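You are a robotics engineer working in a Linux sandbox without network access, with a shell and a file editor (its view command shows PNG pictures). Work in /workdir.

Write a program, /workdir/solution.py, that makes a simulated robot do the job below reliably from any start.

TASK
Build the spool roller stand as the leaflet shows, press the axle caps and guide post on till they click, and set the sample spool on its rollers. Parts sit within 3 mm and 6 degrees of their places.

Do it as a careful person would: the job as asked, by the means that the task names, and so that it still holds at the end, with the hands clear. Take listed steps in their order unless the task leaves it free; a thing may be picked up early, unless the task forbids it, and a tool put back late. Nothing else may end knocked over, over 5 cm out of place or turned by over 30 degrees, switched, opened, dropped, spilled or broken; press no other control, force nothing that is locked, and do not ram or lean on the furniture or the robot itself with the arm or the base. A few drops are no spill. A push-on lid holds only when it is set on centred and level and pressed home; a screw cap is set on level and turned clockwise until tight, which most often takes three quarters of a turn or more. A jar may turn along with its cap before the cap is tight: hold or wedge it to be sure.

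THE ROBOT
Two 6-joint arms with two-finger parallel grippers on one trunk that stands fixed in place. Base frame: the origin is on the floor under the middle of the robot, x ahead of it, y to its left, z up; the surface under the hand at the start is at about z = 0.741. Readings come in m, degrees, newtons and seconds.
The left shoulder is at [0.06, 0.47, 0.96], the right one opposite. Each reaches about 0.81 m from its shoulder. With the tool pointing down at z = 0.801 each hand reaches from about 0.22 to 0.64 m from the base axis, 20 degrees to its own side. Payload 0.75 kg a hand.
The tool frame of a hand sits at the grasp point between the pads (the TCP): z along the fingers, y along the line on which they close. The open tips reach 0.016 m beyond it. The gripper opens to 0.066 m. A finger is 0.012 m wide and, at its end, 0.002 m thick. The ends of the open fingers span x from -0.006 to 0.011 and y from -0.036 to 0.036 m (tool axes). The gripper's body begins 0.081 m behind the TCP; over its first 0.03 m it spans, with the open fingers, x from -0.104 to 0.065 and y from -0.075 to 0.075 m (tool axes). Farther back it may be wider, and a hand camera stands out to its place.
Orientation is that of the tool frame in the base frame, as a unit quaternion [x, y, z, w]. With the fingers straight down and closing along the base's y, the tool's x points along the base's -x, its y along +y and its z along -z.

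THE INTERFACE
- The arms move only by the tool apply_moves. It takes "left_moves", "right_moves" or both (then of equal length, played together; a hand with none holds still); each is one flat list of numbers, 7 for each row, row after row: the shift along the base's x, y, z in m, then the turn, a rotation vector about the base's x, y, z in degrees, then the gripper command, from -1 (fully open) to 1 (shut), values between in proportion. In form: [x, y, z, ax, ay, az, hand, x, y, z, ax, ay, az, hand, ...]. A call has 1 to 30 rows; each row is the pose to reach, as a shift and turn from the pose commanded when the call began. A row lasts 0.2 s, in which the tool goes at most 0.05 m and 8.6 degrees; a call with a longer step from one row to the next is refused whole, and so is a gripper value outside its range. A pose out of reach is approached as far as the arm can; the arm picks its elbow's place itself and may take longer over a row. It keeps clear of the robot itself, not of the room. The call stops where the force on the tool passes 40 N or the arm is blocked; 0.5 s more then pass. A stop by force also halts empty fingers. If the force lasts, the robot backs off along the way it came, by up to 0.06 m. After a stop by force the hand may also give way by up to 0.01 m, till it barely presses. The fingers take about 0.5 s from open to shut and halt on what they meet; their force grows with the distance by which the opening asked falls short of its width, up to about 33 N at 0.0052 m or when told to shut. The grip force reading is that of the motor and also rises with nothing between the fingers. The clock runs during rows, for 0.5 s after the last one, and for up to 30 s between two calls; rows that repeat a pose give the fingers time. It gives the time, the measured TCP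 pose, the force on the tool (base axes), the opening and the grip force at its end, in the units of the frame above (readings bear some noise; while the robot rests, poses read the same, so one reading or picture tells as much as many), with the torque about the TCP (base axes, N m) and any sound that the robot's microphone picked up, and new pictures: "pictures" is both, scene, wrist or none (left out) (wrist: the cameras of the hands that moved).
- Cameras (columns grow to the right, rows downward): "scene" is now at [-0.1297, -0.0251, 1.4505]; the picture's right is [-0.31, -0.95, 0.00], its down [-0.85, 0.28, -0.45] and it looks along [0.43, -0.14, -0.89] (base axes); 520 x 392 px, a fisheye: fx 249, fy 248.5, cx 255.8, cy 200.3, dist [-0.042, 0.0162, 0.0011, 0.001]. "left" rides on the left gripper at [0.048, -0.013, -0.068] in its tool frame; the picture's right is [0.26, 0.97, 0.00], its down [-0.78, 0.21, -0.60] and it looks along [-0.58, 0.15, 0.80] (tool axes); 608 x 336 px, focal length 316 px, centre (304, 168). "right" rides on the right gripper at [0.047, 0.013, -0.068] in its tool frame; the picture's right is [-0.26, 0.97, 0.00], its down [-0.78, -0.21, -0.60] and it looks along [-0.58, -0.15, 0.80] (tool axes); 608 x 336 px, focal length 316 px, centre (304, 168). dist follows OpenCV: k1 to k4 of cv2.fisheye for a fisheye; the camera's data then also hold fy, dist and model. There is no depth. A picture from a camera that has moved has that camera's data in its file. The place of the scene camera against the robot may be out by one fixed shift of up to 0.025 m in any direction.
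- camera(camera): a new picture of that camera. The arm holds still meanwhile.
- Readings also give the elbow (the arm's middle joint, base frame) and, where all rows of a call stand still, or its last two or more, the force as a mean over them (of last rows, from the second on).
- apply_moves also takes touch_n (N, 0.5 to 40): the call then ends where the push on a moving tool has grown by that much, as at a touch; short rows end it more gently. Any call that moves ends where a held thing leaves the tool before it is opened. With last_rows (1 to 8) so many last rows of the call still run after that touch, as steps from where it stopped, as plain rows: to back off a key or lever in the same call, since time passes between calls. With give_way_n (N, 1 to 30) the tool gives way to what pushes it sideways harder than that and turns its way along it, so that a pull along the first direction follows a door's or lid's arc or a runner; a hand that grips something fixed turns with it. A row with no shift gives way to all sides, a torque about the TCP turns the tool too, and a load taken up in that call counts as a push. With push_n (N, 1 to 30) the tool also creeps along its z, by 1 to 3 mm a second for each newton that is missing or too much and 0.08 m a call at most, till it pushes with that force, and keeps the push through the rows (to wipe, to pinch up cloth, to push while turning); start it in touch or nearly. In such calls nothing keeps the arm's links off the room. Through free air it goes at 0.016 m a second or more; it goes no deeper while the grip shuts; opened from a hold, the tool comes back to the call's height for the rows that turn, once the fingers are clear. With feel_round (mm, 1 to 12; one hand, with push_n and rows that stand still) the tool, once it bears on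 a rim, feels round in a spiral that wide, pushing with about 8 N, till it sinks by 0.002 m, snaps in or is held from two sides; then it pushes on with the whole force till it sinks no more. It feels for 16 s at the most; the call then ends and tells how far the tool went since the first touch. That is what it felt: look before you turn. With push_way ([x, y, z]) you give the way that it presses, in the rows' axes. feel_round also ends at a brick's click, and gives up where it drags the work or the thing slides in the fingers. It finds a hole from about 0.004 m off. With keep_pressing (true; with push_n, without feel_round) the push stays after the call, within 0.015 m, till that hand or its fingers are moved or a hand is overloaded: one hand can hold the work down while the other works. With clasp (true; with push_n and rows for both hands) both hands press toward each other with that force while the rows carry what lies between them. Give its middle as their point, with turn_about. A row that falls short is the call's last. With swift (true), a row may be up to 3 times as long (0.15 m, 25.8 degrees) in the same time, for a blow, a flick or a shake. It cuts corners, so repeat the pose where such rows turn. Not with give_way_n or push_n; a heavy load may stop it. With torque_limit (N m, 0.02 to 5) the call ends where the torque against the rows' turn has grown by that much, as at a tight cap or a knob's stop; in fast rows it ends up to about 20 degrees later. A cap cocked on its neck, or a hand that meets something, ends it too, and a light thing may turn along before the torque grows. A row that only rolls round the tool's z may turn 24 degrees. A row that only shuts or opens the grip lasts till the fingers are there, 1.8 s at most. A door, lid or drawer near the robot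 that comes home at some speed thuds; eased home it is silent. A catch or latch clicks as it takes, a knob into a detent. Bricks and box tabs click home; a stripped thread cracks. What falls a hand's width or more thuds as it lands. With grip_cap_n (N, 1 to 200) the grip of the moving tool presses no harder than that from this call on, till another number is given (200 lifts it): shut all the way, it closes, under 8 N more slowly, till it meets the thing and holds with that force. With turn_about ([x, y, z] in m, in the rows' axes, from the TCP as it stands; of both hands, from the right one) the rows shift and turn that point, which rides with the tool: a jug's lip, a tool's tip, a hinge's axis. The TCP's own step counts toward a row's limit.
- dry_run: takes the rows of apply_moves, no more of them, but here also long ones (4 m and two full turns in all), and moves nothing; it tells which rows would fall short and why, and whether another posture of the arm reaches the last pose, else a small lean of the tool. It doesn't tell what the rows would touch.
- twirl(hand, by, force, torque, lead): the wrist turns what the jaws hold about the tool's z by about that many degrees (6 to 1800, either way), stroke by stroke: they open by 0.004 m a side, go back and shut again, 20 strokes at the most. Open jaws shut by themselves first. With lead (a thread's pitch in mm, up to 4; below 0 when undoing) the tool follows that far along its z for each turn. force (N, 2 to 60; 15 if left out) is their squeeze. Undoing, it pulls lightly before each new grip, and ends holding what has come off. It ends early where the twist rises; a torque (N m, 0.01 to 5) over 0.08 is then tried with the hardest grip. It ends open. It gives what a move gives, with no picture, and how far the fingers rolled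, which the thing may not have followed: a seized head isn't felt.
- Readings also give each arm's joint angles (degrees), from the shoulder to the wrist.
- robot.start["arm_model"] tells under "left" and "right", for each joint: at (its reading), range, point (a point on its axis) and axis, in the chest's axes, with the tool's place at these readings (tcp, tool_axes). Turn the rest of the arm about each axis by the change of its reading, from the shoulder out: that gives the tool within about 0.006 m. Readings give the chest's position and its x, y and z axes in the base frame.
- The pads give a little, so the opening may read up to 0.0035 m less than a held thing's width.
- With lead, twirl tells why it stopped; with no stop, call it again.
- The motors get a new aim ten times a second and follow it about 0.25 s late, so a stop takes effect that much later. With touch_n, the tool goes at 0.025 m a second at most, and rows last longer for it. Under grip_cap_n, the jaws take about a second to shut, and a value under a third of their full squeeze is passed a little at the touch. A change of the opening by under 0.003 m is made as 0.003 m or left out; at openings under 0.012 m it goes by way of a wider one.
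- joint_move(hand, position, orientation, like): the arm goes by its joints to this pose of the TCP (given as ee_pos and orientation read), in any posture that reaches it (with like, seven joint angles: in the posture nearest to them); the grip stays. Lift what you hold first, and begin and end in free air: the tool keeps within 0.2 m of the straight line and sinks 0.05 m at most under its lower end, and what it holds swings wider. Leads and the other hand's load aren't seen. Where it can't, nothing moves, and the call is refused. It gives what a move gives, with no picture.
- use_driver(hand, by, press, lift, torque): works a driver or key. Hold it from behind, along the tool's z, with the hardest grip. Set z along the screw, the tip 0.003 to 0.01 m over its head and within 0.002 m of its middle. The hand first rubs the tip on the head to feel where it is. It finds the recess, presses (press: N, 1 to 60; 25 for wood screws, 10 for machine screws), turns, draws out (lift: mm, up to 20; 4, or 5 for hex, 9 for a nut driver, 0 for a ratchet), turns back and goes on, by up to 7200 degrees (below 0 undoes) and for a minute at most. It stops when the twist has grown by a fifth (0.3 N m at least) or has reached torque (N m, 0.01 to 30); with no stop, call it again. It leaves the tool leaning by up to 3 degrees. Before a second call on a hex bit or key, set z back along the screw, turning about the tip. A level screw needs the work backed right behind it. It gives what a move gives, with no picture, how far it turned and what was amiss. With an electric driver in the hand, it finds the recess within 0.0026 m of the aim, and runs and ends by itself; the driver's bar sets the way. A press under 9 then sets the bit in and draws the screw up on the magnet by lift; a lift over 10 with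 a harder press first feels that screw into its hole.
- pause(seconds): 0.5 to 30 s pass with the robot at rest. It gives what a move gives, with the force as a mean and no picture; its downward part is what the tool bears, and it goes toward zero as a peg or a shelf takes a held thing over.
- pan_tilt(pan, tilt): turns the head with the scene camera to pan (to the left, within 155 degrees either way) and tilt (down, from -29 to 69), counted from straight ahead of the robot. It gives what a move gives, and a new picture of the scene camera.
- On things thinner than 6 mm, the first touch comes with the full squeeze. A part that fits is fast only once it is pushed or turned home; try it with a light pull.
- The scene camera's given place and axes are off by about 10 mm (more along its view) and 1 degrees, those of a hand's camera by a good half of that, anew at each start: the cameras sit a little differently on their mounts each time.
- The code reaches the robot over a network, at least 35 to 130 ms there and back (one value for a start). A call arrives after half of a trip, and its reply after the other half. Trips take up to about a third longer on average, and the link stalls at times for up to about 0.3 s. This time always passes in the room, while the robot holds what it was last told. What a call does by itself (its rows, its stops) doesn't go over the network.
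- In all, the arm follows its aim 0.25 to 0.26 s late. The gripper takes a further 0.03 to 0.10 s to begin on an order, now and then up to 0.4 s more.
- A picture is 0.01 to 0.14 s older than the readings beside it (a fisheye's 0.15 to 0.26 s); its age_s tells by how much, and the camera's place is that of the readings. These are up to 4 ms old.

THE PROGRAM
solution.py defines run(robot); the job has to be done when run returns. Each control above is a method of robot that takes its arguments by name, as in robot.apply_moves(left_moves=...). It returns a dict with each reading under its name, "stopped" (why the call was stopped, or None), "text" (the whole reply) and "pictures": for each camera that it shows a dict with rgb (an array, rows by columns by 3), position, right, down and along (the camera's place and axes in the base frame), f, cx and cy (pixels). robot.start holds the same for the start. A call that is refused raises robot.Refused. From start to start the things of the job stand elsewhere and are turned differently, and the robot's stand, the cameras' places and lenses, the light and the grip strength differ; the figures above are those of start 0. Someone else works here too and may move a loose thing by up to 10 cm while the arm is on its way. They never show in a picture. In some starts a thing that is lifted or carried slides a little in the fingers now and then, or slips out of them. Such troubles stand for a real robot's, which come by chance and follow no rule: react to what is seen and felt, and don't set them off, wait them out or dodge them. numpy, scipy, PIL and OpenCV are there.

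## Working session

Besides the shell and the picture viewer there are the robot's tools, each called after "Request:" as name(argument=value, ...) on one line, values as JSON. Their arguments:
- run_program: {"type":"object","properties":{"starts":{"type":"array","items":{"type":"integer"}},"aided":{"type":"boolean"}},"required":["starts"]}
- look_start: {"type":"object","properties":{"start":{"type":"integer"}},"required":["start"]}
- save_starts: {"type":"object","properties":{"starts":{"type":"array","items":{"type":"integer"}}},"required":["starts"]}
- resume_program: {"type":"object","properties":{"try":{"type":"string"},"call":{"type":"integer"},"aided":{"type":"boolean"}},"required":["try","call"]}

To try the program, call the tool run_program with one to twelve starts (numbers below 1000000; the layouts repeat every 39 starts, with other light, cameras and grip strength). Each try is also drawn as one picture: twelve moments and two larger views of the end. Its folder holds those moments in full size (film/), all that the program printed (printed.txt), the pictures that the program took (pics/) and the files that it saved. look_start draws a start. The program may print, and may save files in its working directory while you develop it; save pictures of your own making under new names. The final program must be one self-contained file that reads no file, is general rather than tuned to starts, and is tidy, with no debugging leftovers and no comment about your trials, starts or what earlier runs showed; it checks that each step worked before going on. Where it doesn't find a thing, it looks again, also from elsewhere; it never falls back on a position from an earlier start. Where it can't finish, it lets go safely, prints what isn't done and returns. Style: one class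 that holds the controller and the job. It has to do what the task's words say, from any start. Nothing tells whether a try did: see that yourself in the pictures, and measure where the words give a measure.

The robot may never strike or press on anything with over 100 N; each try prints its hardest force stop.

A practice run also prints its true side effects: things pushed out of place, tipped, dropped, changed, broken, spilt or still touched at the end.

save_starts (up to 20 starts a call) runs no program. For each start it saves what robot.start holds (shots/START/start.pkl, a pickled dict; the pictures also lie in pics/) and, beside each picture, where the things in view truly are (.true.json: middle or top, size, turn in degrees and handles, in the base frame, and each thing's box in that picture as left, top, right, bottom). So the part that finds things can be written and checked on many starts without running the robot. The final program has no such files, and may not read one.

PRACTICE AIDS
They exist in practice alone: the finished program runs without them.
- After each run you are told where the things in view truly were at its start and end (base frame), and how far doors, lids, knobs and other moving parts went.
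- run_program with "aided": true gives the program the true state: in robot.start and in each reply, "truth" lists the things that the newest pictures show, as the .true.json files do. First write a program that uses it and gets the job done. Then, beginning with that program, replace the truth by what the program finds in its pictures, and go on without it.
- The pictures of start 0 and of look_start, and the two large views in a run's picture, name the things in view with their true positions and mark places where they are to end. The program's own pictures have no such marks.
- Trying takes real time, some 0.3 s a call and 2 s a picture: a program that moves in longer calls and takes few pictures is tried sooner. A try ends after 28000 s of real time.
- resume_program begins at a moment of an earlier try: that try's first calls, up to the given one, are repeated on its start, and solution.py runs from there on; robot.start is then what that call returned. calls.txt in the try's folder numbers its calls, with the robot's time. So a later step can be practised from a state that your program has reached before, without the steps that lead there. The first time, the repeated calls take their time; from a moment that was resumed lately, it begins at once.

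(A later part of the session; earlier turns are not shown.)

Request:
run_program(starts=[1,2,3])

```text
start 1: the program crashed; ended at 14 s after 8 calls; force stops 0; side effects: none; picture: runs/014_start1/film.png
truly, at the start (base frame, m): roller stand base middle [0.412, 0.032, 0.761], turned -45.0 degrees; blue bearing middle [0.446, 0.337, 0.769], turned 154.0 degrees; blue bearing middle [0.415, 0.272, 0.769], turned 154.0 degrees; blue bearing middle [0.505, 0.308, 0.769], turned 154.0 degrees; blue bearing middle [0.473, 0.244, 0.769], turned 154.0 degrees; flanged roller middle [0.552, 0.245, 0.771], turned 154.0 degrees; flanged roller middle [0.614, 0.214, 0.771], turned 154.0 degrees; steel axle middle [0.378, -0.191, 0.767], turned -10.0 degrees; steel axle middle [0.43, -0.199, 0.767], turned -10.0 degrees; small sample spool middle [0.537, -0.212, 0.823], turned -9.0 degrees; black axle cap middle [0.344, 0.327, 0.757], turned 60.0 degrees; black axle cap middle [0.345, 0.242, 0.757], turned 88.0 degrees; filament guide post middle [0.288, -0.079, 0.782], turned -101.0 degrees; bearing rack middle [0.525, 0.258, 0.759], turned -116.0 degrees; axle rack middle [0.485, -0.204, 0.758], turned -99.0 degrees
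truly, at the end (base frame, m): roller stand base middle [0.412, 0.032, 0.761], turned -45.0 degrees; blue bearing middle [0.446, 0.337, 0.769], turned 154.0 degrees; blue bearing middle [0.415, 0.272, 0.769], turned 154.0 degrees; blue bearing middle [0.505, 0.308, 0.769], turned 154.0 degrees; blue bearing middle [0.473, 0.244, 0.769], turned 154.0 degrees; flanged roller middle [0.552, 0.245, 0.771], turned 154.0 degrees; flanged roller middle [0.614, 0.214, 0.771], turned 154.0 degrees; steel axle middle [0.378, -0.191, 0.767], turned -10.0 degrees; steel axle middle [0.43, -0.199, 0.767], turned -10.0 degrees; small sample spool middle [0.537, -0.212, 0.823], turned -9.0 degrees; black axle cap middle [0.344, 0.327, 0.757], turned 60.0 degrees; black axle cap middle [0.345, 0.242, 0.757], turned 88.0 degrees; filament guide post middle [0.288, -0.079, 0.782], turned -101.0 degrees; planet gear middle [0.517, -0.363, 0.761], turned -87.0 degrees; planet gear middle [0.596, -0.384, 0.761], turned -80.0 degrees; planet gear middle [0.537, -0.44, 0.761], turned -94.0 degrees
STOP ('a', {'left': array([-1, -1, -1, -1, -1,  1]), 'right': array([ 1,  1,  1,  1, -1, -1])}) None ['right hand out of reach, approached as far as the arm can: row 6 (row 6: the arm is stretched; short by 0.007 m and 0.0 degrees)'] {'left': array([ -4.57,   2.47,  92.7 ,   0.59,  85.63, -33.61]), 'right': array([ 15.2 ,  22.93,  70.38,  14.88,  61.42, -23.66])}
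Traceback (most recent call last):
  File "solution.py", line 164, in run
    m.send({h:[Q[h]-S[h]*d*k for k in (.5,.8,1)] for h in HANDS},('a',{h:-S[h] for h in HANDS}))
    ~~~~~~^^^^^^^^^^^^^^^^^^^^^^^^^^^^^^^^^^^^^^^^^^^^^^^^^^^^^^^^^^^^^^^^^^^^^^^^^^^^^^^^^^^^^^
  File "solution.py", line 137, in send
    s.last=s.r.apply_moves(**mv,**kw)
           ~~~~~~~~~~~~~~~^^^^^^^^^^^
Refused: row 1 steps farther than a row can; nothing moved

start 2: the program crashed; ended at 14 s after 8 calls; force stops 0; side effects: none; picture: runs/014_start2/film.png
truly, at the start (base frame, m): roller stand base middle [0.331, -0.004, 0.761], turned -2.0 degrees; blue bearing middle [0.404, 0.276, 0.769], turned 158.0 degrees; blue bearing middle [0.377, 0.209, 0.769], turned 158.0 degrees; blue bearing middle [0.465, 0.252, 0.769], turned 158.0 degrees; blue bearing middle [0.438, 0.185, 0.769], turned 158.0 degrees; flanged roller middle [0.516, 0.192, 0.771], turned 158.0 degrees; flanged roller middle [0.581, 0.166, 0.771], turned 158.0 degrees; steel axle middle [0.394, -0.247, 0.767], turned 9.0 degrees; steel axle middle [0.446, -0.237, 0.767], turned 9.0 degrees; small sample spool middle [0.552, -0.214, 0.823], turned 11.0 degrees; filament guide post middle [0.311, -0.147, 0.782], turned -55.0 degrees; bearing rack middle [0.488, 0.203, 0.759], turned -112.0 degrees; axle rack middle [0.5, -0.224, 0.758], turned -79.0 degrees
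truly, at the end (base frame, m): roller stand base middle [0.331, -0.004, 0.761], turned -2.0 degrees; blue bearing middle [0.404, 0.276, 0.769], turned 158.0 degrees; blue bearing middle [0.377, 0.209, 0.769], turned 158.0 degrees; blue bearing middle [0.465, 0.252, 0.769], turned 158.0 degrees; blue bearing middle [0.438, 0.185, 0.769], turned 158.0 degrees; flanged roller middle [0.516, 0.192, 0.771], turned 158.0 degrees; flanged roller middle [0.581, 0.166, 0.771], turned 158.0 degrees; steel axle middle [0.394, -0.247, 0.767], turned 9.0 degrees; steel axle middle [0.446, -0.237, 0.767], turned 9.0 degrees; small sample spool middle [0.552, -0.214, 0.823], turned 11.0 degrees; filament guide post middle [0.311, -0.147, 0.782], turned -55.0 degrees; blue t-shirt middle [0.499, 0.632, 0.771], its own corners (two of the hem, then the upper outer ends) [[0.448, 0.611, 0.752], [0.504, 0.638, 0.751], [0.529, 0.569, 0.75], [0.461, 0.749, 0.75]], the middle of its top edge [0.546, 0.665, 0.751], 22% lying open; planet gear middle [0.565, -0.417, 0.761], turned -79.0 degrees; planet gear middle [0.486, -0.399, 0.761], turned -86.0 degrees; axle rack middle [0.5, -0.224, 0.758], turned -79.0 degrees; planet gear middle [0.507, -0.475, 0.761], turned -93.0 degrees
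STOP ('a', {'left': array([-1, -1, -1, -1, -1,  1]), 'right': array([ 1,  1,  1,  1, -1, -1])}) None ['right hand out of reach, approached as far as the arm can: row 6 (row 6: the arm is stretched; short by 0.007 m and 0.0 degrees)'] {'left': array([ -4.57,   2.47,  92.7 ,   0.59,  85.63, -33.61]), 'right': array([ 15.2 ,  22.93,  70.38,  14.88,  61.42, -23.66])}
Traceback (most recent call last):
  File "solution.py", line 164, in run
    m.send({h:[Q[h]-S[h]*d*k for k in (.5,.8,1)] for h in HANDS},('a',{h:-S[h] for h in HANDS}))
    ~~~~~~^^^^^^^^^^^^^^^^^^^^^^^^^^^^^^^^^^^^^^^^^^^^^^^^^^^^^^^^^^^^^^^^^^^^^^^^^^^^^^^^^^^^^^
  File "solution.py", line 137, in send
    s.last=s.r.apply_moves(**mv,**kw)
           ~~~~~~~~~~~~~~~^^^^^^^^^^^
Refused: row 1 steps farther than a row can; nothing moved

start 3: the program crashed; ended at 13 s after 8 calls; force stops 0; side effects: none; picture: runs/014_start3/film.png
truly, at the start (base frame, m): roller stand base middle [0.458, -0.034, 0.758], turned 111.0 degrees; blue bearing middle [0.41, 0.224, 0.766], turned -174.0 degrees; blue bearing middle [0.418, 0.153, 0.766], turned -174.0 degrees; blue bearing middle [0.475, 0.232, 0.766], turned -174.0 degrees; blue bearing middle [0.483, 0.16, 0.766], turned -174.0 degrees; flanged roller middle [0.548, 0.204, 0.768], turned -174.0 degrees; flanged roller middle [0.618, 0.211, 0.768], turned -174.0 degrees; steel axle middle [0.423, -0.235, 0.764], turned -14.0 degrees; steel axle middle [0.474, -0.246, 0.764], turned -14.0 degrees; small sample spool middle [0.581, -0.266, 0.82], turned -12.0 degrees; black axle cap middle [0.393, 0.078, 0.754], turned 119.0 degrees; filament guide post middle [0.309, -0.135, 0.779], turned -121.0 degrees; bearing rack middle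 [0.518, 0.2, 0.756], turned -84.0 degrees; axle rack middle [0.529, -0.254, 0.755], turned -102.0 degrees
truly, at the end (base frame, m): roller stand base middle [0.458, -0.034, 0.758], turned 111.0 degrees; blue bearing middle [0.41, 0.224, 0.766], turned -174.0 degrees; blue bearing middle [0.418, 0.153, 0.766], turned -174.0 degrees; blue bearing middle [0.475, 0.232, 0.766], turned -174.0 degrees; blue bearing middle [0.483, 0.16, 0.766], turned -174.0 degrees; flanged roller middle [0.548, 0.204, 0.768], turned -174.0 degrees; flanged roller middle [0.618, 0.211, 0.768], turned -174.0 degrees; steel axle middle [0.423, -0.235, 0.764], turned -14.0 degrees; steel axle middle [0.474, -0.246, 0.764], turned -14.0 degrees; small sample spool middle [0.581, -0.266, 0.82], turned -12.0 degrees; black axle cap middle [0.393, 0.078, 0.754], turned 119.0 degrees; filament guide post middle [0.309, -0.135, 0.779], turned -121.0 degrees; blue t-shirt middle [0.503, 0.584, 0.767], its own corners (two of the hem, then the upper outer ends) [[0.452, 0.562, 0.749], [0.507, 0.59, 0.747], [0.534, 0.522, 0.747], [0.461, 0.7, 0.747]], the middle of its top edge [0.549, 0.619, 0.747], 22% lying open; axle rack middle [0.529, -0.254, 0.755], turned -102.0 degrees; planet gear middle [0.518, -0.446, 0.758], turned -84.0 degrees; planet gear middle [0.598, -0.462, 0.758], turned -77.0 degrees
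STOP ('a', {'left': array([-1, -1, -1, -1, -1,  1]), 'right': array([ 1,  1,  1,  1, -1, -1])}) None ['right hand out of reach, approached as far as the arm can: row 6 (row 6: the arm is stretched; short by 0.009 m and 0.0 degrees)'] {'left': array([ -4.57,   2.47,  92.7 ,   0.59,  85.63, -33.61]), 'right': array([ 15.2 ,  22.93,  70.38,  14.88,  61.42, -23.66])}
Traceback (most recent call last):
  File "solution.py", line 164, in run
    m.send({h:[Q[h]-S[h]*d*k for k in (.5,.8,1)] for h in HANDS},('a',{h:-S[h] for h in HANDS}))
    ~~~~~~^^^^^^^^^^^^^^^^^^^^^^^^^^^^^^^^^^^^^^^^^^^^^^^^^^^^^^^^^^^^^^^^^^^^^^^^^^^^^^^^^^^^^^
  File "solution.py", line 137, in send
    s.last=s.r.apply_moves(**mv,**kw)
           ~~~~~~~~~~~~~~~^^^^^^^^^^^
Refused: row 1 steps farther than a row can; nothing moved
```

```bash
cd /workdir && cut -c1-600 runs/014_start1/calls.txt; cat > /tmp/t.py <<'E'
exec(open('/workdir/solution.py').read())
class R:
    start=pickle.load(open('/workdir/shots/1/start.pkl','rb'))
    def joint_move(s,**k): return s.start
    def apply_moves(s,**k): return s.start
old=Mini.send; n=[0]
def send(s,paths,tag=None):
    n[0]+=1
    if n[0] in(3,5): print(np.array([s.cmd['right']]+paths['right'])/DEG, np.array([forward('right',q)[:3,3] for q in paths['right']]))
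    if n[0]>5: raise SystemExit
    old(s,paths,tag)
Mini.send=send
run(R())
E
python /tmp/t.py
```

```text
1 1.3 s joint_move
2 2.1 s joint_move
3 5.9 s apply_moves
4 7.0 s apply_moves
5 10.6 s apply_moves
6 11.8 s apply_moves
7 13.7 s apply_moves
[[ 18.36  25.17  76.1  -10.53  61.69  30.79]
 [ 16.32  22.96  79.21  -7.89  64.14  22.05]
 [ 14.29  20.74  82.32  -5.25  66.59  13.31]
 [ 12.26  18.52  85.43  -2.6   69.04   4.57]
 [ 10.22  16.3   88.54   0.04  71.49  -4.17]
 [  8.19  14.09  91.66   2.68  73.94 -12.91]
 [  6.15  11.87  94.77   5.33  76.39 -21.65]
 [  4.12   9.65  97.88   7.97  78.84 -30.39]
 [  2.09   7.43 100.99  10.61  81.29 -39.12]
 [  0.05   5.22 104.1   13.25  83.74 -47.86]
 [ -1.98   3.   107.21  15.9   86.19 -56.6 ]
 [ -1.98   3.   107.21  15.9   86.19 -56.6 ]
 [ -3.18   0.6  105.01  17.1   87.39 -55.4 ]
 [ -3.78  -0.6  103.91  17.7   87.99 -54.8 ]
 [ -4.14  -1.32 103.25  18.06  88.35 -54.44]
 [ -4.38  -1.8  102.81  18.3   88.59 -54.2 ]] [[ 0.56 -0.35  0.96]
 [ 0.54 -0.37  0.96]
 [ 0.52 -0.38  0.96]
 [ 0.5  -0.39  0.96]
 [ 0.48 -0.4   0.96]
 [ 0.45 -0.41  0.96]
 [ 0.43 -0.42  0.96]
 [ 0.41 -0.42  0.96]
 [ 0.39 -0.42  0.96]
 [ 0.36 -0.43  0.97]
 [ 0.36 -0.43  0.97]
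 [ 0.37 -0.43  0.99]
 [ 0.37 -0.43  1.  ]
 [ 0.38 -0.43  1.01]
 [ 0.38 -0.43  1.02]]
[[ -3.18   0.6  105.01  17.1   87.39 -55.4 ]
 [ -0.9    3.1   99.43  16.44  84.03 -50.53]
 [  1.38   5.61  93.86  15.78  80.66 -45.65]
 [  3.67   8.11  88.28  15.12  77.29 -40.77]
 [  5.95  10.62  82.71  14.46  73.92 -35.89]
 [  8.23  13.12  77.13  13.8   70.55 -31.02]
 [ 10.51  15.63  71.55  13.14  67.18 -26.14]
 [ 12.8   18.13  65.98  12.48  63.82 -21.26]
 [ 12.8   18.13  65.98  12.48  63.82 -21.26]
 [ 14.    20.53  68.18  13.68  62.62 -22.46]
 [ 14.6   21.73  69.28  14.28  62.02 -23.06]
 [ 14.96  22.45  69.94  14.64  61.66 -23.42]
 [ 15.2   22.93  70.38  14.88  61.42 -23.66]] [[ 0.41 -0.42  1.  ]
 [ 0.44 -0.41  1.01]
 [ 0.48 -0.39  1.02]
 [ 0.51 -0.37  1.04]
 [ 0.54 -0.36  1.05]
 [ 0.57 -0.33  1.07]
 [ 0.59 -0.31  1.09]
 [ 0.59 -0.31  1.09]
 [ 0.59 -0.29  1.06]
 [ 0.59 -0.29  1.04]
 [ 0.59 -0.28  1.03]
 [ 0.59 -0.28  1.02]]
```

```bash
cd /workdir && sed -i 's|\[\*gap(T0,forward(h,q)),s.g\[h\]\]|[*(gap(T0,forward(h,q))/[1,1,1,DEG,DEG,DEG]),s.g[h]]|' tools/mini.py && cat src/10_head.py src/20_arm.py tools/mini.py tools/e2.py > solution.py
```

```text
(no output)
```

Request:
run_program(starts=[1,2])

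```text
start 1: the program crashed; ended at 110 s after 49 calls; force stops 0; side effects: none; picture: runs/015_start1/film.png
truly, at the start (base frame, m): roller stand base middle [0.412, 0.032, 0.761], turned -45.0 degrees; blue bearing middle [0.446, 0.337, 0.769], turned 154.0 degrees; blue bearing middle [0.415, 0.272, 0.769], turned 154.0 degrees; blue bearing middle [0.505, 0.308, 0.769], turned 154.0 degrees; blue bearing middle [0.473, 0.244, 0.769], turned 154.0 degrees; flanged roller middle [0.552, 0.245, 0.771], turned 154.0 degrees; flanged roller middle [0.614, 0.214, 0.771], turned 154.0 degrees; steel axle middle [0.378, -0.191, 0.767], turned -10.0 degrees; steel axle middle [0.43, -0.199, 0.767], turned -10.0 degrees; small sample spool middle [0.537, -0.212, 0.823], turned -9.0 degrees; black axle cap middle [0.344, 0.327, 0.757], turned 60.0 degrees; black axle cap middle [0.345, 0.242, 0.757], turned 88.0 degrees; filament guide post middle [0.288, -0.079, 0.782], turned -101.0 degrees; bearing rack middle [0.525, 0.258, 0.759], turned -116.0 degrees; axle rack middle [0.485, -0.204, 0.758], turned -99.0 degrees
truly, at the end (base frame, m): roller stand base middle [0.412, 0.032, 0.761], turned -45.0 degrees; blue bearing middle [0.446, 0.337, 0.769], turned 154.0 degrees; blue bearing middle [0.415, 0.272, 0.769], turned 154.0 degrees; blue bearing middle [0.505, 0.308, 0.769], turned 154.0 degrees; blue bearing middle [0.473, 0.244, 0.769], turned 154.0 degrees; flanged roller middle [0.552, 0.245, 0.771], turned 154.0 degrees; flanged roller middle [0.614, 0.214, 0.771], turned 154.0 degrees; steel axle middle [0.378, -0.191, 0.767], turned -10.0 degrees; steel axle middle [0.43, -0.199, 0.767], turned -10.0 degrees; small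 sample spool middle [0.537, -0.212, 0.823], turned -9.0 degrees; black axle cap middle [0.344, 0.327, 0.757], turned 60.0 degrees; black axle cap middle [0.345, 0.242, 0.757], turned 88.0 degrees; filament guide post middle [0.288, -0.079, 0.782], turned -101.0 degrees; planet gear middle [0.596, -0.384, 0.761], turned -80.0 degrees; planet gear middle [0.517, -0.363, 0.761], turned -87.0 degrees; bearing rack middle [0.525, 0.258, 0.759], turned -116.0 degrees
Traceback (most recent call last):
  File "solution.py", line 172, in run
    m.send({h:[q[h]-S[h]*d*k for k in ks]+([q[h]-S[h]*e6*2,q[h]] if var==1 else []) for h in HANDS},(var,S))
    ~~~~~~^^^^^^^^^^^^^^^^^^^^^^^^^^^^^^^^^^^^^^^^^^^^^^^^^^^^^^^^^^^^^^^^^^^^^^^^^^^^^^^^^^^^^^^^^^^^^^^^^^
  File "solution.py", line 137, in send
    s.last=s.r.apply_moves(**mv,**kw)
           ~~~~~~~~~~~~~~~^^^^^^^^^^^
Refused: row 1 steps farther than a row can; nothing moved

start 2: the program crashed; ended at 110 s after 49 calls; force stops 0; side effects: none; picture: runs/015_start2/film.png
truly, at the start (base frame, m): roller stand base middle [0.331, -0.004, 0.761], turned -2.0 degrees; blue bearing middle [0.404, 0.276, 0.769], turned 158.0 degrees; blue bearing middle [0.377, 0.209, 0.769], turned 158.0 degrees; blue bearing middle [0.465, 0.252, 0.769], turned 158.0 degrees; blue bearing middle [0.438, 0.185, 0.769], turned 158.0 degrees; flanged roller middle [0.516, 0.192, 0.771], turned 158.0 degrees; flanged roller middle [0.581, 0.166, 0.771], turned 158.0 degrees; steel axle middle [0.394, -0.247, 0.767], turned 9.0 degrees; steel axle middle [0.446, -0.237, 0.767], turned 9.0 degrees; small sample spool middle [0.552, -0.214, 0.823], turned 11.0 degrees; filament guide post middle [0.311, -0.147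, 0.782], turned -55.0 degrees; bearing rack middle [0.488, 0.203, 0.759], turned -112.0 degrees; axle rack middle [0.5, -0.224, 0.758], turned -79.0 degrees
truly, at the end (base frame, m): roller stand base middle [0.331, -0.004, 0.761], turned -2.0 degrees; blue bearing middle [0.404, 0.276, 0.769], turned 158.0 degrees; blue bearing middle [0.377, 0.209, 0.769], turned 158.0 degrees; blue bearing middle [0.465, 0.252, 0.769], turned 158.0 degrees; blue bearing middle [0.438, 0.185, 0.769], turned 158.0 degrees; flanged roller middle [0.516, 0.192, 0.771], turned 158.0 degrees; flanged roller middle [0.581, 0.166, 0.771], turned 158.0 degrees; steel axle middle [0.394, -0.247, 0.767], turned 9.0 degrees; steel axle middle [0.446, -0.237, 0.767], turned 9.0 degrees; small sample spool middle [0.552, -0.214, 0.823], turned 11.0 degrees; filament guide post middle [0.311, -0.147, 0.782], turned -55.0 degrees; axle rack middle [0.5, -0.224, 0.758], turned -79.0 degrees; planet gear middle [0.565, -0.417, 0.761], turned -79.0 degrees; bearing rack middle [0.488, 0.203, 0.759], turned -112.0 degrees; roller stand leaflet middle [0.796, -0.061, 0.882], turned -97.0 degrees; planet gear middle [0.486, -0.399, 0.761], turned -86.0 degrees
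Traceback (most recent call last):
  File "solution.py", line 172, in run
    m.send({h:[q[h]-S[h]*d*k for k in ks]+([q[h]-S[h]*e6*2,q[h]] if var==1 else []) for h in HANDS},(var,S))
    ~~~~~~^^^^^^^^^^^^^^^^^^^^^^^^^^^^^^^^^^^^^^^^^^^^^^^^^^^^^^^^^^^^^^^^^^^^^^^^^^^^^^^^^^^^^^^^^^^^^^^^^^
  File "solution.py", line 137, in send
    s.last=s.r.apply_moves(**mv,**kw)
           ~~~~~~~~~~~~~~~^^^^^^^^^^^
Refused: row 1 steps farther than a row can; nothing moved
```

```bash
cd /workdir && sed -i 's|m.send({h:\[q\[h\]-S\[h\]\*d\*k for k in ks\]|m.send({h:m.line(h,q[h]-S[h]*d)+[q[h]-S[h]*d*k for k in ks[1:]]|' tools/e2.py && cat src/10_head.py src/20_arm.py tools/mini.py tools/e2.py > solution.py && cat > tools/mock.py <<'E'
import os; exec(open('/workdir/solution.py').read()); os.chdir('/tmp')
class R:
    start=pickle.load(open('/workdir/shots/1/start.pkl','rb'))
    import json,glob; start['truth']=json.load(open(glob.glob('/workdir/shots/1/pics/*scene*.true.json')[0]))['things']
    def joint_move(s,**k): return s.start
    def camera(s,**k): return s.start
    pan_tilt=camera
    def apply_moves(s,**k):
        for h in HANDS:
            if h+'_moves' in k:
                T=[pose()]+[pose(r[:3],r[3:6]*DEG) for r in np.reshape(k[h+'_moves'],(-1,7))]; G=np.array([gap(a,b) for a,b in zip(T,T[1:])])
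                assert len(G)<=30 and norm(G[:,:3],axis=1).max()<.05 and norm(G[:,3:],axis=1).max()<8.6*DEG
        return s.start
run(R()); print('mock ok')
E
python tools/mock.py
```

```text
mock ok
```

Request:
run_program(starts=[2,4])

```text
start 2: the program ran to its end; ended at 210 s after 95 calls; force stops 0; side effects: none; picture: runs/016_start2/film.png
truly, at the start (base frame, m): roller stand base middle [0.331, -0.004, 0.761], turned -2.0 degrees; blue bearing middle [0.404, 0.276, 0.769], turned 158.0 degrees; blue bearing middle [0.377, 0.209, 0.769], turned 158.0 degrees; blue bearing middle [0.465, 0.252, 0.769], turned 158.0 degrees; blue bearing middle [0.438, 0.185, 0.769], turned 158.0 degrees; flanged roller middle [0.516, 0.192, 0.771], turned 158.0 degrees; flanged roller middle [0.581, 0.166, 0.771], turned 158.0 degrees; steel axle middle [0.394, -0.247, 0.767], turned 9.0 degrees; steel axle middle [0.446, -0.237, 0.767], turned 9.0 degrees; small sample spool middle [0.552, -0.214, 0.823], turned 11.0 degrees; filament guide post middle [0.311, -0.147, 0.782], turned -55.0 degrees; bearing rack middle [0.488, 0.203, 0.759], turned -112.0 degrees; axle rack middle [0.5, -0.224, 0.758], turned -79.0 degrees
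truly, at the end (base frame, m): roller stand base middle [0.331, -0.004, 0.761], turned -2.0 degrees; blue bearing middle [0.404, 0.276, 0.769], turned 158.0 degrees; blue bearing middle [0.377, 0.209, 0.769], turned 158.0 degrees; blue bearing middle [0.465, 0.252, 0.769], turned 158.0 degrees; blue bearing middle [0.438, 0.185, 0.769], turned 158.0 degrees; flanged roller middle [0.516, 0.192, 0.771], turned 158.0 degrees; flanged roller middle [0.581, 0.166, 0.771], turned 158.0 degrees; steel axle middle [0.394, -0.247, 0.767], turned 9.0 degrees; steel axle middle [0.446, -0.237, 0.767], turned 9.0 degrees; small sample spool middle [0.552, -0.214, 0.823], turned 11.0 degrees; filament guide post middle [0.311, -0.147, 0.782], turned -55.0 degrees; axle rack middle [0.5, -0.224, 0.758], turned -79.0 degrees; planet gear middle [0.565, -0.417, 0.761], turned -79.0 degrees; bearing rack middle [0.488, 0.203, 0.759], turned -112.0 degrees; roller stand leaflet middle [0.796, -0.061, 0.882], turned -97.0 degrees; planet gear middle [0.486, -0.399, 0.761], turned -86.0 degrees

start 4: the program ran to its end; ended at 209 s after 95 calls; force stops 0; side effects: none; picture: runs/016_start4/film.png
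truly, at the start (base frame, m): roller stand base middle [0.408, 0.015, 0.75], turned 90.0 degrees; blue bearing middle [0.335, 0.212, 0.758], turned 179.0 degrees; blue bearing middle [0.333, 0.14, 0.758], turned 179.0 degrees; blue bearing middle [0.4, 0.21, 0.758], turned 179.0 degrees; blue bearing middle [0.398, 0.138, 0.758], turned 179.0 degrees; flanged roller middle [0.469, 0.173, 0.76], turned 179.0 degrees; flanged roller middle [0.539, 0.172, 0.76], turned 179.0 degrees; steel axle middle [0.391, -0.167, 0.756], turned -15.0 degrees; steel axle middle [0.443, -0.18, 0.756], turned -15.0 degrees; small sample spool middle [0.548, -0.202, 0.812], turned -13.0 degrees; filament guide post middle [0.301, -0.159, 0.771], turned -100.0 degrees; bearing rack middle [0.439, 0.174, 0.748], turned -91.0 degrees; axle rack middle [0.497, -0.19, 0.747], turned -103.0 degrees
truly, at the end (base frame, m): roller stand base middle [0.408, 0.015, 0.75], turned 90.0 degrees; blue bearing middle [0.335, 0.212, 0.758], turned 179.0 degrees; blue bearing middle [0.333, 0.14, 0.758], turned 179.0 degrees; blue bearing middle [0.4, 0.21, 0.758], turned 179.0 degrees; blue bearing middle [0.398, 0.138, 0.758], turned 179.0 degrees; flanged roller middle [0.469, 0.173, 0.76], turned 179.0 degrees; flanged roller middle [0.539, 0.172, 0.76], turned 179.0 degrees; steel axle middle [0.391, -0.167, 0.756], turned -15.0 degrees; steel axle middle [0.443, -0.18, 0.756], turned -15.0 degrees; small sample spool middle [0.548, -0.202, 0.812], turned -13.0 degrees; filament guide post middle [0.301, -0.159, 0.771], turned -100.0 degrees; axle rack middle [0.497, -0.19, 0.747], turned -103.0 degrees; roller stand leaflet middle [0.765, -0.048, 0.87], turned -88.0 degrees; planet gear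 middle [0.599, -0.451, 0.75], turned -73.0 degrees; planet gear middle [0.518, -0.44, 0.75], turned -80.0 degrees; bearing rack middle [0.439, 0.174, 0.748], turned -91.0 degrees
```

```bash
cd /workdir && cat > tools/an4.py <<'E'
exec(open('/workdir/src/10_head.py').read()+open('/workdir/src/20_arm.py').read())
import pickle,sys
np.set_printoptions(precision=2,suppress=True,linewidth=200)
def levers(h,q):
    F=chain(h,q); ax=np.einsum('jab,jb->ja',F[:6,:3,:3],AXES)
    seg=np.array([F[2,:3,3]-F[1,:3,3],F[3,:3,3]-F[2,:3,3],F[6,:3,2],F[6,:3,0]])
    return np.cross(seg,-Z)@ax.T   # seg x joint
use={0:[],1:[0,1,2],2:[1,2,3],3:[2,3],4:[2,3],5:[3]}
for f in sys.argv[1:]:
    L=pickle.load(open(f+'/log.pkl','rb'))
    for h in HANDS:
        D=[(t[0],t[1][h],c[h],read_joints(h,r),r) for t,c,r in L if t and t!='bad']
        A=[d for d in D if d[0]=='a']; print(f,h)
        for j in range(6):
            M=np.array([[*levers(h,q)[use[j],j],1] for _,s,c,q,r in A]); y=np.array([(q-c)[j]/DEG for _,s,c,q,r in A]); s=np.array([d[1][j] for d in A])
            M1=np.c_[M,-s]; x=np.linalg.lstsq(M1,y,rcond=None)[0]; g=M[:,:-1]@x[:-2]
            M2=np.c_[M1,-s*abs(g)]; x2=np.linalg.lstsq(M2,y,rcond=None)[0]
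            tau=np.array([(jacobian(h,q).T@np.r_[r[h+'_contact_force'],r[h+'_wrist_torque']])[j] for _,s_,c,q,r in A])
            print(j,x,'%.3f'%np.std(y-M1@x),x2,'%.3f'%np.std(y-M2@x2),'tau %.2f +- %.2f'%((tau*s).mean(),(tau*s).std()))
        for var in range(3):
            A=[d for d in D if d[0]==var]; Yy=np.array([q-c for _,s,c,q,r in A]); S=np.array([d[1] for d in A])
            for j in range(6):
                for s in (1,-1): Yy[S[:,j]==s,j]-=Yy[S[:,j]==s,j].mean()
            print('var',var,Yy.std(0)/DEG,(Yy@jacobian(h,A[0][3]).T).std(0)/[MM,MM,MM,DEG,DEG,DEG])
E
python tools/an4.py runs/016_start2 runs/016_start4
```

```text
runs/016_start2 left
0 [-0.03  0.34] 0.084 [-0.03  0.34  0.  ] 0.084 tau -0.14 +- 0.42
1 [ 3.27 -1.45  0.08  0.99  0.58] 0.139 [ 3.18 -0.9   0.08  0.85  0.7  -0.64] 0.098 tau -0.48 +- 0.81
2 [ 2.14  0.21  0.07 -0.04  0.51] 0.119 [ 2.23  0.22  0.07 -0.06  0.66 -0.26] 0.117 tau -1.49 +- 0.69
3 [ 0.48 -0.12  0.05  0.11] 0.136 [ 0.48 -0.12  0.05  0.1   0.07] 0.135 tau 0.07 +- 0.21
4 [ 0.3  -0.04  0.01  0.08] 0.127 [ 0.3  -0.04  0.01  0.07  0.19] 0.127 tau -0.13 +- 0.93
5 [ 0.02 -0.02  0.33] 0.150 [ 0.02 -0.02  0.31  2.99] 0.150 tau -0.08 +- 0.03
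var 0 [0.05 0.26 0.41 0.15 0.33 0.13] [0.74 0.41 1.79 0.15 0.33 0.1 ]
var 1 [0.03 0.12 0.17 0.06 0.23 0.13] [0.7  0.49 1.18 0.12 0.25 0.13]
var 2 [0.07 0.16 0.32 0.14 0.26 0.14] [0.59 0.6  1.93 0.15 0.27 0.11]
runs/016_start2 right
0 [-0.01  0.35] 0.081 [-0.01  0.35  0.  ] 0.081 tau -0.29 +- 0.30
1 [ 3.56 -5.22  0.11  2.09  0.67] 0.155 [ 3.39 -3.35  0.11  1.57  1.19 -0.48] 0.112 tau -0.81 +- 0.67
2 [ 5.16  0.07 -0.12 -1.08  0.43] 0.206 [ 4.19  0.08 -0.12 -0.79  2.06 -1.01] 0.201 tau -1.00 +- 0.70
3 [0.52 0.01 0.02 0.11] 0.118 [0.52 0.01 0.02 0.08 0.17] 0.117 tau -0.05 +- 0.25
4 [0.31 0.09 0.07 0.05] 0.182 [ 0.31  0.09  0.07 -0.    0.85] 0.177 tau 0.11 +- 0.78
5 [-0.13 -0.04  0.33] 0.168 [-0.13 -0.04  0.38 -1.15] 0.167 tau -0.07 +- 0.02
var 0 [0.06 0.24 0.37 0.12 0.36 0.14] [1.01 0.57 2.75 0.23 0.42 0.13]
var 1 [0.04 0.15 0.21 0.12 0.28 0.13] [0.65 0.43 1.59 0.12 0.21 0.1 ]
var 2 [0.08 0.21 0.4  0.14 0.29 0.13] [0.91 0.54 1.71 0.14 0.3  0.08]
runs/016_start4 left
0 [0.   0.28] 0.129 [0.   0.28 0.  ] 0.129 tau -0.09 +- 0.33
1 [ 3.36 -0.26  0.26  0.65  0.59] 0.157 [3.36 0.6  0.28 0.4  0.42 0.57] 0.123 tau -0.48 +- 0.67
2 [ 1.08  0.07 -0.01  0.21  0.42] 0.185 [ 1.1   0.07 -0.01  0.21  0.73 -0.95] 0.184 tau -1.21 +- 0.68
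3 [ 0.44 -0.06 -0.01  0.14] 0.130 [ 0.44 -0.06 -0.01  0.14 -0.04] 0.130 tau 0.01 +- 0.18
4 [0.38 0.05 0.1  0.13] 0.178 [ 0.38  0.06  0.1   0.16 -0.39] 0.176 tau -0.10 +- 0.84
5 [0.18 0.06 0.26] 0.181 [0.18 0.06 0.24 0.39] 0.181 tau -0.05 +- 0.03
var 0 [0.06 0.2  0.51 0.09 0.32 0.15] [0.69 0.64 1.48 0.11 0.15 0.14]
var 1 [0.05 0.19 0.38 0.09 0.34 0.15] [0.68 0.63 1.47 0.1  0.24 0.11]
var 2 [0.08 0.33 0.71 0.12 0.44 0.13] [1.   0.62 2.69 0.12 0.24 0.11]
runs/016_start4 right
0 [0.05 0.27] 0.112 [0.05 0.27 0.  ] 0.112 tau -0.11 +- 0.29
1 [ 3.78 -8.09  0.17  2.9   0.67] 0.210 [ 3.61 -6.42  0.18  2.44  1.64 -0.51] 0.174 tau -0.87 +- 0.82
2 [ 0.72  0.   -0.39  0.03  0.46] 0.303 [ 0.84  0.01 -0.39 -0.   -0.01  0.92] 0.298 tau -1.20 +- 0.65
3 [ 0.41 -0.03  0.01  0.1 ] 0.122 [ 0.41 -0.03  0.01  0.08  0.17] 0.121 tau -0.04 +- 0.25
4 [0.35 0.13 0.1  0.04] 0.202 [ 0.34  0.13  0.1   0.11 -0.82] 0.195 tau 0.21 +- 0.76
5 [-0.06  0.03  0.2 ] 0.170 [-0.06  0.03  0.19  0.56] 0.170 tau -0.04 +- 0.03
var 0 [0.06 0.26 0.51 0.13 0.43 0.11] [0.86 0.64 2.54 0.21 0.35 0.12]
var 1 [0.04 0.22 0.39 0.09 0.24 0.13] [0.75 0.6  1.3  0.13 0.22 0.15]
var 2 [0.11 0.23 0.57 0.14 0.34 0.2 ] [1.01 1.28 1.56 0.18 0.22 0.14]
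```

```bash
cd /workdir && cat > /tmp/t.py <<'E'
import sys; sys.argv=sys.argv[:1]; exec(open('/workdir/tools/an4.py').read())
np.set_printoptions(formatter={'float':lambda x:'%5.2f'%x})
L=pickle.load(open('runs/016_start2/log.pkl','rb')); h='left'; prev=None
for t,c,r in L:
    if not t: continue
    q=read_joints(h,r)
    if t[0]==1 or t[0]==0:
        print(t[0],''.join('+-'[int(s<0)] for s in t[1][h]),(q-c[h])/DEG,(q-prev)/DEG, (jacobian(h,q).T@np.r_[r[h+'_contact_force'],r[h+'_wrist_torque']])[:5])
    prev=q
print(r['text'])
E
python /tmp/t.py
```

```text
0 ++++-+ [-0.29  0.79  0.25 -0.41  0.30 -0.18] [ 0.01 33.24 -46.53  7.28 -12.49 -42.51] [-0.28 -0.36  0.36 -0.17  0.66]
0 +--+++ [-0.32  2.00  0.83 -0.18 -0.29 -0.31] [ 0.57  0.66  0.58 -0.47 -1.26 -0.11] [-0.78 -0.91 -2.76 -0.14 -2.62]
0 --+--+ [ 0.28  2.09  0.42  0.01 -0.01 -0.27] [ 0.50  0.35 -0.26  0.20  0.16  0.00] [-0.37 -0.82 -2.72 -0.01 -2.63]
0 --++-- [ 0.33  2.68 -0.49 -0.26  0.66  0.40] [ 0.14  0.64 -0.92  0.19  0.97  0.80] [-0.30  0.61 -1.14 -0.03 -1.72]
0 -+-++- [ 0.38  0.76  0.84 -0.45  0.20  0.37] [-0.51 -1.71  1.89  0.32 -0.89 -0.08] [ 0.12  2.07  3.59 -0.15  2.87]
0 ++--++ [-0.46  0.46  1.29  0.27 -0.03 -0.44] [-0.99 -0.42 -0.21  0.36  0.08 -1.42] [ 0.05  2.07  3.59 -0.20  2.89]
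0 -+++-+ [ 0.21  0.71  0.12  0.05  0.09 -0.48] [ 0.93  0.31 -1.09 -0.35  0.69 -0.02] [-0.06 -1.26 -1.35  0.01 -0.82]
0 --+-++ [ 0.33  2.24  0.25  0.05 -0.05 -0.37] [ 0.57  0.92  0.73 -0.12 -0.57  0.06] [-0.55 -1.24 -3.40 -0.01 -3.16]
0 --++-+ [ 0.29  2.08  0.54 -0.16 -0.25 -0.42] [-0.59 -0.35 -0.04 -0.23 -0.13  0.67] [-0.25 -0.56 -3.02 -0.03 -3.09]
0 +---+- [-0.30  2.72  0.13 -0.16  0.65  0.36] [-0.18  0.71 -0.87 -0.08  0.94  0.71] [-0.41  0.92 -0.18 -0.09 -0.72]
0 ---+-- [ 0.26  2.73 -0.04 -0.05  0.81  0.17] [ 0.28  0.15  0.21  0.19 -0.33 -0.50] [ 0.52  2.24  1.45  0.01  0.39]
0 ----+- [ 0.22  2.42  0.32  0.05  0.22  0.19] [ 0.12  0.21  0.71 -0.11  0.12  0.27] [-0.04 -0.58 -2.27  0.09 -2.23]
0 +-++++ [-0.30  1.89  0.90 -0.03 -0.18 -0.45] [-0.72 -0.46  0.48  0.69 -0.78 -0.68] [-0.63  0.59 -0.53 -0.24 -0.95]
0 +-+-++ [-0.31  2.53  0.06 -0.16  0.28 -0.09] [-0.01  0.02 -1.33 -0.07  0.97 -0.29] [-1.05  0.55 -0.86 -0.34 -1.35]
0 +---++ [-0.37  2.72  0.24  0.05  0.66 -0.11] [-0.19  0.31  0.01 -0.71  0.30  0.77] [ 0.12  2.14  1.28 -0.04  0.26]
0 --++++ [ 0.30  2.46 -0.13 -0.19  0.19 -0.47] [ 1.17 -0.32 -0.21 -0.21 -0.90 -1.12] [ 0.02 -1.18 -3.19  0.06 -3.01]
1 ---++- [ 0.29  2.37  0.34 -0.10  0.59  0.52] [-0.10  0.45  0.40  0.65  0.87  0.93] [ 0.48  2.02  1.70  0.03  0.80]
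1 +---+- [-0.26  2.14  0.41 -0.07  0.27  0.43] [-1.12 -0.13  0.06  0.26 -0.34 -0.11] [ 0.04  2.20  1.60 -0.07  0.59]
1 +++++- [-0.23  0.73  0.41 -0.06  0.14  0.67] [ 0.15 -1.42  0.14 -0.67 -0.61  0.93] [ 0.22  0.52  1.33  0.03  1.19]
1 +-+++- [-0.25  2.31  0.06 -0.12  0.33  0.66] [ 0.22  0.69  0.19  0.69  0.25 -0.67] [-0.40 -0.01 -1.23  0.00 -1.43]
1 +++++- [-0.28  1.06 -0.06 -0.12  0.20  0.60] [ 0.08 -1.11 -0.36 -0.83  0.05  0.54] [-0.31 -1.24 -1.57  0.03 -1.09]
1 +-++-- [-0.27  2.47 -0.23 -0.21  0.35  0.63] [-0.56  1.30 -0.34  0.03 -0.24  0.12] [-0.47 -1.28 -3.35  0.09 -3.12]
1 +-+++- [-0.32  2.45 -0.20 -0.21  0.73  0.56] [ 0.35 -0.08 -0.25 -0.03  0.42 -0.69] [-0.41  1.40  0.74 -0.18  0.03]
1 ++++-+ [-0.31  1.00  0.21 -0.03  0.27 -0.39] [-0.13 -1.03  0.80  0.64 -0.58 -0.49] [ 0.42 -1.44 -1.08  0.11 -0.37]
1 ++++++ [-0.36  1.03  0.22 -0.01  0.24 -0.66] [ 0.21  0.24 -0.31  0.20  0.17 -0.71] [ 0.06 -0.84 -0.63 -0.05 -0.22]
1 +----- [-0.33  2.25  0.37 -0.05  0.04  0.54] [-0.14  1.42  0.16 -0.43 -0.13  1.37] [-1.46 -0.79 -2.89 -0.22 -2.86]
1 +-++-- [-0.28  2.25  0.19 -0.15  0.36  0.66] [ 0.65  0.01  0.49  0.39  0.52  0.11] [-0.10  0.73 -0.42  0.06 -0.92]
1 -+---+ [ 0.31  0.96  0.48  0.04  0.25 -0.31] [-0.04 -1.66  0.06  0.03  0.04 -0.99] [ 0.44  0.04  0.51  0.01  0.60]
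1 +++--- [-0.25  0.81 -0.17 -0.08  0.24  0.29] [-0.44  0.26 -1.18 -0.68  0.15  1.21] [-0.03 -1.79 -1.42  0.12 -0.61]
1 -+---+ [ 0.31  0.94  0.39 -0.04  0.71 -0.43] [ 0.41 -0.18  0.56  0.37  0.26 -1.33] [ 0.94  1.62  3.28  0.06  2.86]
1 ----++ [ 0.28  2.13  0.52 -0.12 -0.27 -0.17] [ 0.35  1.12  0.35 -0.17 -1.06  0.20] [-0.48 -1.10 -3.25  0.00 -3.09]
1 -+--+- [ 0.27  1.06  0.19  0.01  0.28  0.51] [-0.32 -0.71 -0.78 -0.03  0.62  0.61] [-0.02 -0.44  0.01  0.11  0.30]
time: 209.8
left_ee_pos: [0.6549, 0.264, 0.9324]
left_orientation: [0.012, 0.984, 0.005, 0.176]
left_contact_force: [-0.3, -0.3, -3.6]
left_wrist_torque: [0.1, 0.05, -0.04]
left_grip_width: 0.066
left_grip_force: 0.2
left_joint angles: [21.5, 48.9, 0.0, 39.7, -7.9, 72.8, 21.2]
left_elbow: [0.3071, 0.373, 1.113]
right_ee_pos: [0.6566, -0.2684, 0.9273]
right_orientation: [-0.006, 0.985, -0.007, 0.173]
right_contact_force: [14.7, 5.5, 0.2]
right_wrist_torque: [0.04, -0.02, 0.11]
right_grip_width: 0.066
right_grip_force: 0.1
right_joint angles: [21.1, 49.4, 0.0, 39.7, -7.9, 72.7, 21.5]
right_elbow: [0.3088, -0.374, 1.1102]
left joints allow a turn about the tool's z of: [190.0, -150.0]
right joints allow a turn about the tool's z of: [150.0, -190.0]
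chest position: [0.0, -0.0001, 0.9599]
chest axes: [[1.0, 0.0, 0.0], [0.0, 1.0, 0.0], [0.0, 0.0, 1.0]]
head pan, tilt: [28.8, 51.8]
```

```bash
cd /workdir && cat > /tmp/t.py <<'E'
import sys; sys.argv=sys.argv[:1]; exec(open('/workdir/tools/an4.py').read())
np.set_printoptions(formatter={'float':lambda x:'%5.2f'%x})
for h in HANDS:
  for f in ('016_start2','016_start4'):
    L=[l for l in pickle.load(open(f'runs/{f}/log.pkl','rb')) if l[0] and l[0][0]!='a']
    print(h,np.array([(read_joints(h,r)-c[h])[4]/DEG for t,c,r in L])[:32])
L=pickle.load(open('runs/013_start7/log.pkl','rb'))
import collections; print(collections.Counter(l[0] for l in L))
L=pickle.load(open('runs/012_start7/log.pkl','rb'))
print(collections.Counter(l[0] for l in L)); prev=None
for tag,h,qc,r in [l for l in L if l[0]=='stair'][:30]:
    q=read_joints(h,r); qc=qc*DEG
    if prev: print((qc-prev[0])/DEG,(q-prev[1])/DEG,gap(forward(h,prev[0]),forward(h,qc))[:3]/MM,gap(forward(h,prev[1]),forward(h,q))[:3]/MM)
    prev=qc,q
E
python /tmp/t.py
```

```text
left [ 0.30 -0.29 -0.01  0.66  0.20 -0.03  0.09 -0.05 -0.25  0.65  0.81  0.22 -0.18  0.28  0.66  0.19  0.59  0.27  0.14  0.33  0.20  0.35  0.73  0.27  0.24  0.04  0.36  0.25  0.24  0.71 -0.27  0.28]
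left [-0.62  0.37  0.30  0.21 -0.07  0.19  0.22  0.58  0.37  0.06  0.52 -0.10  0.22 -0.41  0.20 -0.31  0.52  0.37  0.22  0.25 -0.27  0.44  0.78  1.03  0.17  0.17  0.14  0.01 -0.05 -0.41  0.19  0.48]
right [ 0.60 -0.43  0.09  0.38  0.05 -0.48 -0.16 -0.10  0.56  0.61  0.01  0.64 -0.06  0.17 -0.37  0.48  0.09  0.36 -0.12  0.12  0.47 -0.27  0.70 -0.10  0.05  0.43  0.06 -0.03  0.21 -0.15 -0.17 -0.34]
right [ 1.17  0.55  0.32  0.35 -0.18 -0.03 -0.48 -0.30  0.85  0.51  0.00  0.19 -0.24  0.31 -0.14  0.25 -0.36  0.16 -0.10 -0.56 -0.20  0.12  0.26 -0.33  0.15  0.05  0.17  0.11  0.16 -0.19  0.34  0.12]
Counter({'fine': 50, 'press': 20, 'd1': 16, 'd2': 16, 'd3': 16, 'oneside': 16, 'sync': 3, 'arrive': 1, 'x': 1})
Counter({'stair': 58, 'press': 13, 'hold': 8, 'jump': 4, 'sync': 1, 'arrive': 1})
[ 0.25  0.25 -0.25  0.25  0.25  0.25] [ 0.00  0.23  0.09 -0.01  0.12  0.19] [-2.35  1.60 -1.39] [-0.75 -1.31 -2.69]
[ 0.25  0.25 -0.25  0.25  0.25  0.25] [-0.01  0.48 -0.04  0.01  0.55  0.40] [-2.37  1.59 -1.39] [-1.18 -2.72 -4.50]
[ 0.25  0.25 -0.25  0.25  0.25  0.25] [ 0.08  0.17 -0.07  0.71  0.21  0.12] [-2.39  1.57 -1.38] [-2.66  0.46 -1.91]
[ 0.25  0.25 -0.25  0.25  0.25  0.25] [ 0.29  0.09  0.03  0.20  0.11  0.19] [-2.40  1.56 -1.38] [-2.99  1.14 -1.21]
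[ 0.25  0.25 -0.25  0.25  0.25  0.25] [ 0.34  0.13 -0.03 -0.01 -0.02  0.39] [-2.42  1.55 -1.38] [-2.61  1.86 -1.08]
[ 0.25  0.25 -0.25  0.25  0.25  0.25] [ 0.29  0.11  0.06  0.08  0.05  0.39] [-2.43  1.53 -1.38] [-2.78  1.03 -1.41]
[ 0.25  0.25 -0.25  0.25  0.25  0.25] [ 0.11  0.37 -0.57  0.61  0.36  0.19] [-2.45  1.52 -1.38] [-1.63  2.05 -1.20]
[ 0.25  0.25 -0.25  0.25  0.25  0.25] [ 0.29  0.42 -0.57  0.11  0.83  0.13] [-2.46  1.51 -1.38] [-2.38  0.91 -1.40]
[ 0.25  0.25 -0.25  0.25  0.25  0.25] [ 0.31  0.24 -0.19 -0.00  0.08  0.30] [-2.47  1.49 -1.38] [-2.20  1.80 -1.37]
[ 0.25  0.25 -0.25  0.25  0.25  0.25] [ 0.08  0.24 -0.06  0.59 -0.02  0.07] [-2.49  1.48 -1.37] [-2.24  0.79 -2.42]
[-0.25 -0.25  0.25 -0.25 -0.25 -0.25] [ 0.12  0.12 -0.25  0.02  0.24  0.12] [ 2.49 -1.48  1.37] [-0.66  0.82 -0.00]
[-0.25 -0.25  0.25 -0.25 -0.25 -0.25] [-0.02  0.03 -0.00 -0.23 -0.51 -0.02] [ 2.47 -1.49  1.38] [ 1.28  1.29  0.02]
[-0.25 -0.25  0.25 -0.25 -0.25 -0.25] [-0.11 -0.01  0.00 -0.00 -0.01 -0.21] [ 2.46 -1.51  1.38] [ 0.90 -0.59  0.10]
[-0.25 -0.25  0.25 -0.25 -0.25 -0.25] [-0.34 -0.00 -0.01 -0.27 -0.42 -0.56] [ 2.45 -1.52  1.38] [ 3.80 -0.70  0.41]
[-0.25 -0.25  0.25 -0.25 -0.25 -0.25] [-0.20  0.03  0.63 -0.38 -0.47 -0.02] [ 2.43 -1.53  1.38] [ 1.09 -3.21 -3.00]
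[-0.25 -0.25  0.25 -0.25 -0.25 -0.25] [-0.19 -0.00 -0.02 -0.13  0.07 -0.22] [ 2.42 -1.55  1.38] [ 1.79 -1.31  0.21]
[-0.25 -0.25  0.25 -0.25 -0.25 -0.25] [-0.21 -0.02  0.02 -0.39  0.05 -0.39] [ 2.40 -1.56  1.38] [ 2.51 -1.79  0.38]
[-0.25 -0.25  0.25 -0.25 -0.25 -0.25] [-0.16 -0.27  0.06 -0.41 -0.11 -0.02] [ 2.39 -1.57  1.38] [ 2.60 -0.60  2.57]
[-0.25 -0.25  0.25 -0.25 -0.25 -0.25] [-0.33 -0.15  0.11 -0.12 -0.11 -0.32] [ 2.37 -1.59  1.39] [ 2.77 -1.80  1.02]
[-0.25 -0.25  0.25 -0.25 -0.25 -0.25] [-0.36 -0.53  0.59 -0.20 -0.93 -0.48] [ 2.35 -1.60  1.39] [ 3.24 -0.88  2.50]
[-0.25 -0.25  0.25 -0.25 -0.25 -0.25] [-0.20 -0.12 -0.01 -0.02  0.22 -0.11] [ 2.34 -1.61  1.39] [ 1.49 -1.61  1.08]
[-0.25 -0.25  0.25 -0.25 -0.25 -0.25] [-0.16 -0.35  0.55 -0.66 -0.68 -0.07] [ 2.32 -1.63  1.39] [ 2.41 -1.27  1.32]
[-0.25 -0.25  0.25 -0.25 -0.25 -0.25] [-0.31 -0.04 -0.05 -0.01  0.08 -0.31] [ 2.31 -1.64  1.39] [ 2.47 -1.82  0.59]
[-0.25 -0.25  0.25 -0.25 -0.25 -0.25] [-0.13 -0.56  0.86 -0.66 -0.76 -0.09] [ 2.29 -1.65  1.39] [ 1.55 -1.90  1.70]
[-0.25 -0.25  0.25 -0.25 -0.25 -0.25] [-0.30 -0.07  0.01 -0.05  0.00 -0.23] [ 2.28 -1.66  1.39] [ 2.38 -1.71  0.71]
[-0.25 -0.25  0.25 -0.25 -0.25 -0.25] [-0.34 -0.11  0.02  0.02  0.00 -0.49] [ 2.26 -1.68  1.39] [ 2.51 -1.87  0.90]
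[-0.25 -0.25  0.25 -0.25 -0.25 -0.25] [-0.16 -0.43  0.39 -0.61 -0.61 -0.02] [ 2.24 -1.69  1.39] [ 2.71 -0.50  2.79]
[-0.25 -0.25  0.25 -0.25 -0.25 -0.25] [-0.32 -0.17  0.06 -0.07 -0.04 -0.36] [ 2.23 -1.70  1.39] [ 2.58 -1.84  1.33]
[-0.25 -0.25  0.25 -0.25 -0.25 -0.25] [-0.15 -0.17  0.06 -0.40  0.02 -0.23] [ 2.21 -1.71  1.39] [ 2.09 -1.33  1.65]
```

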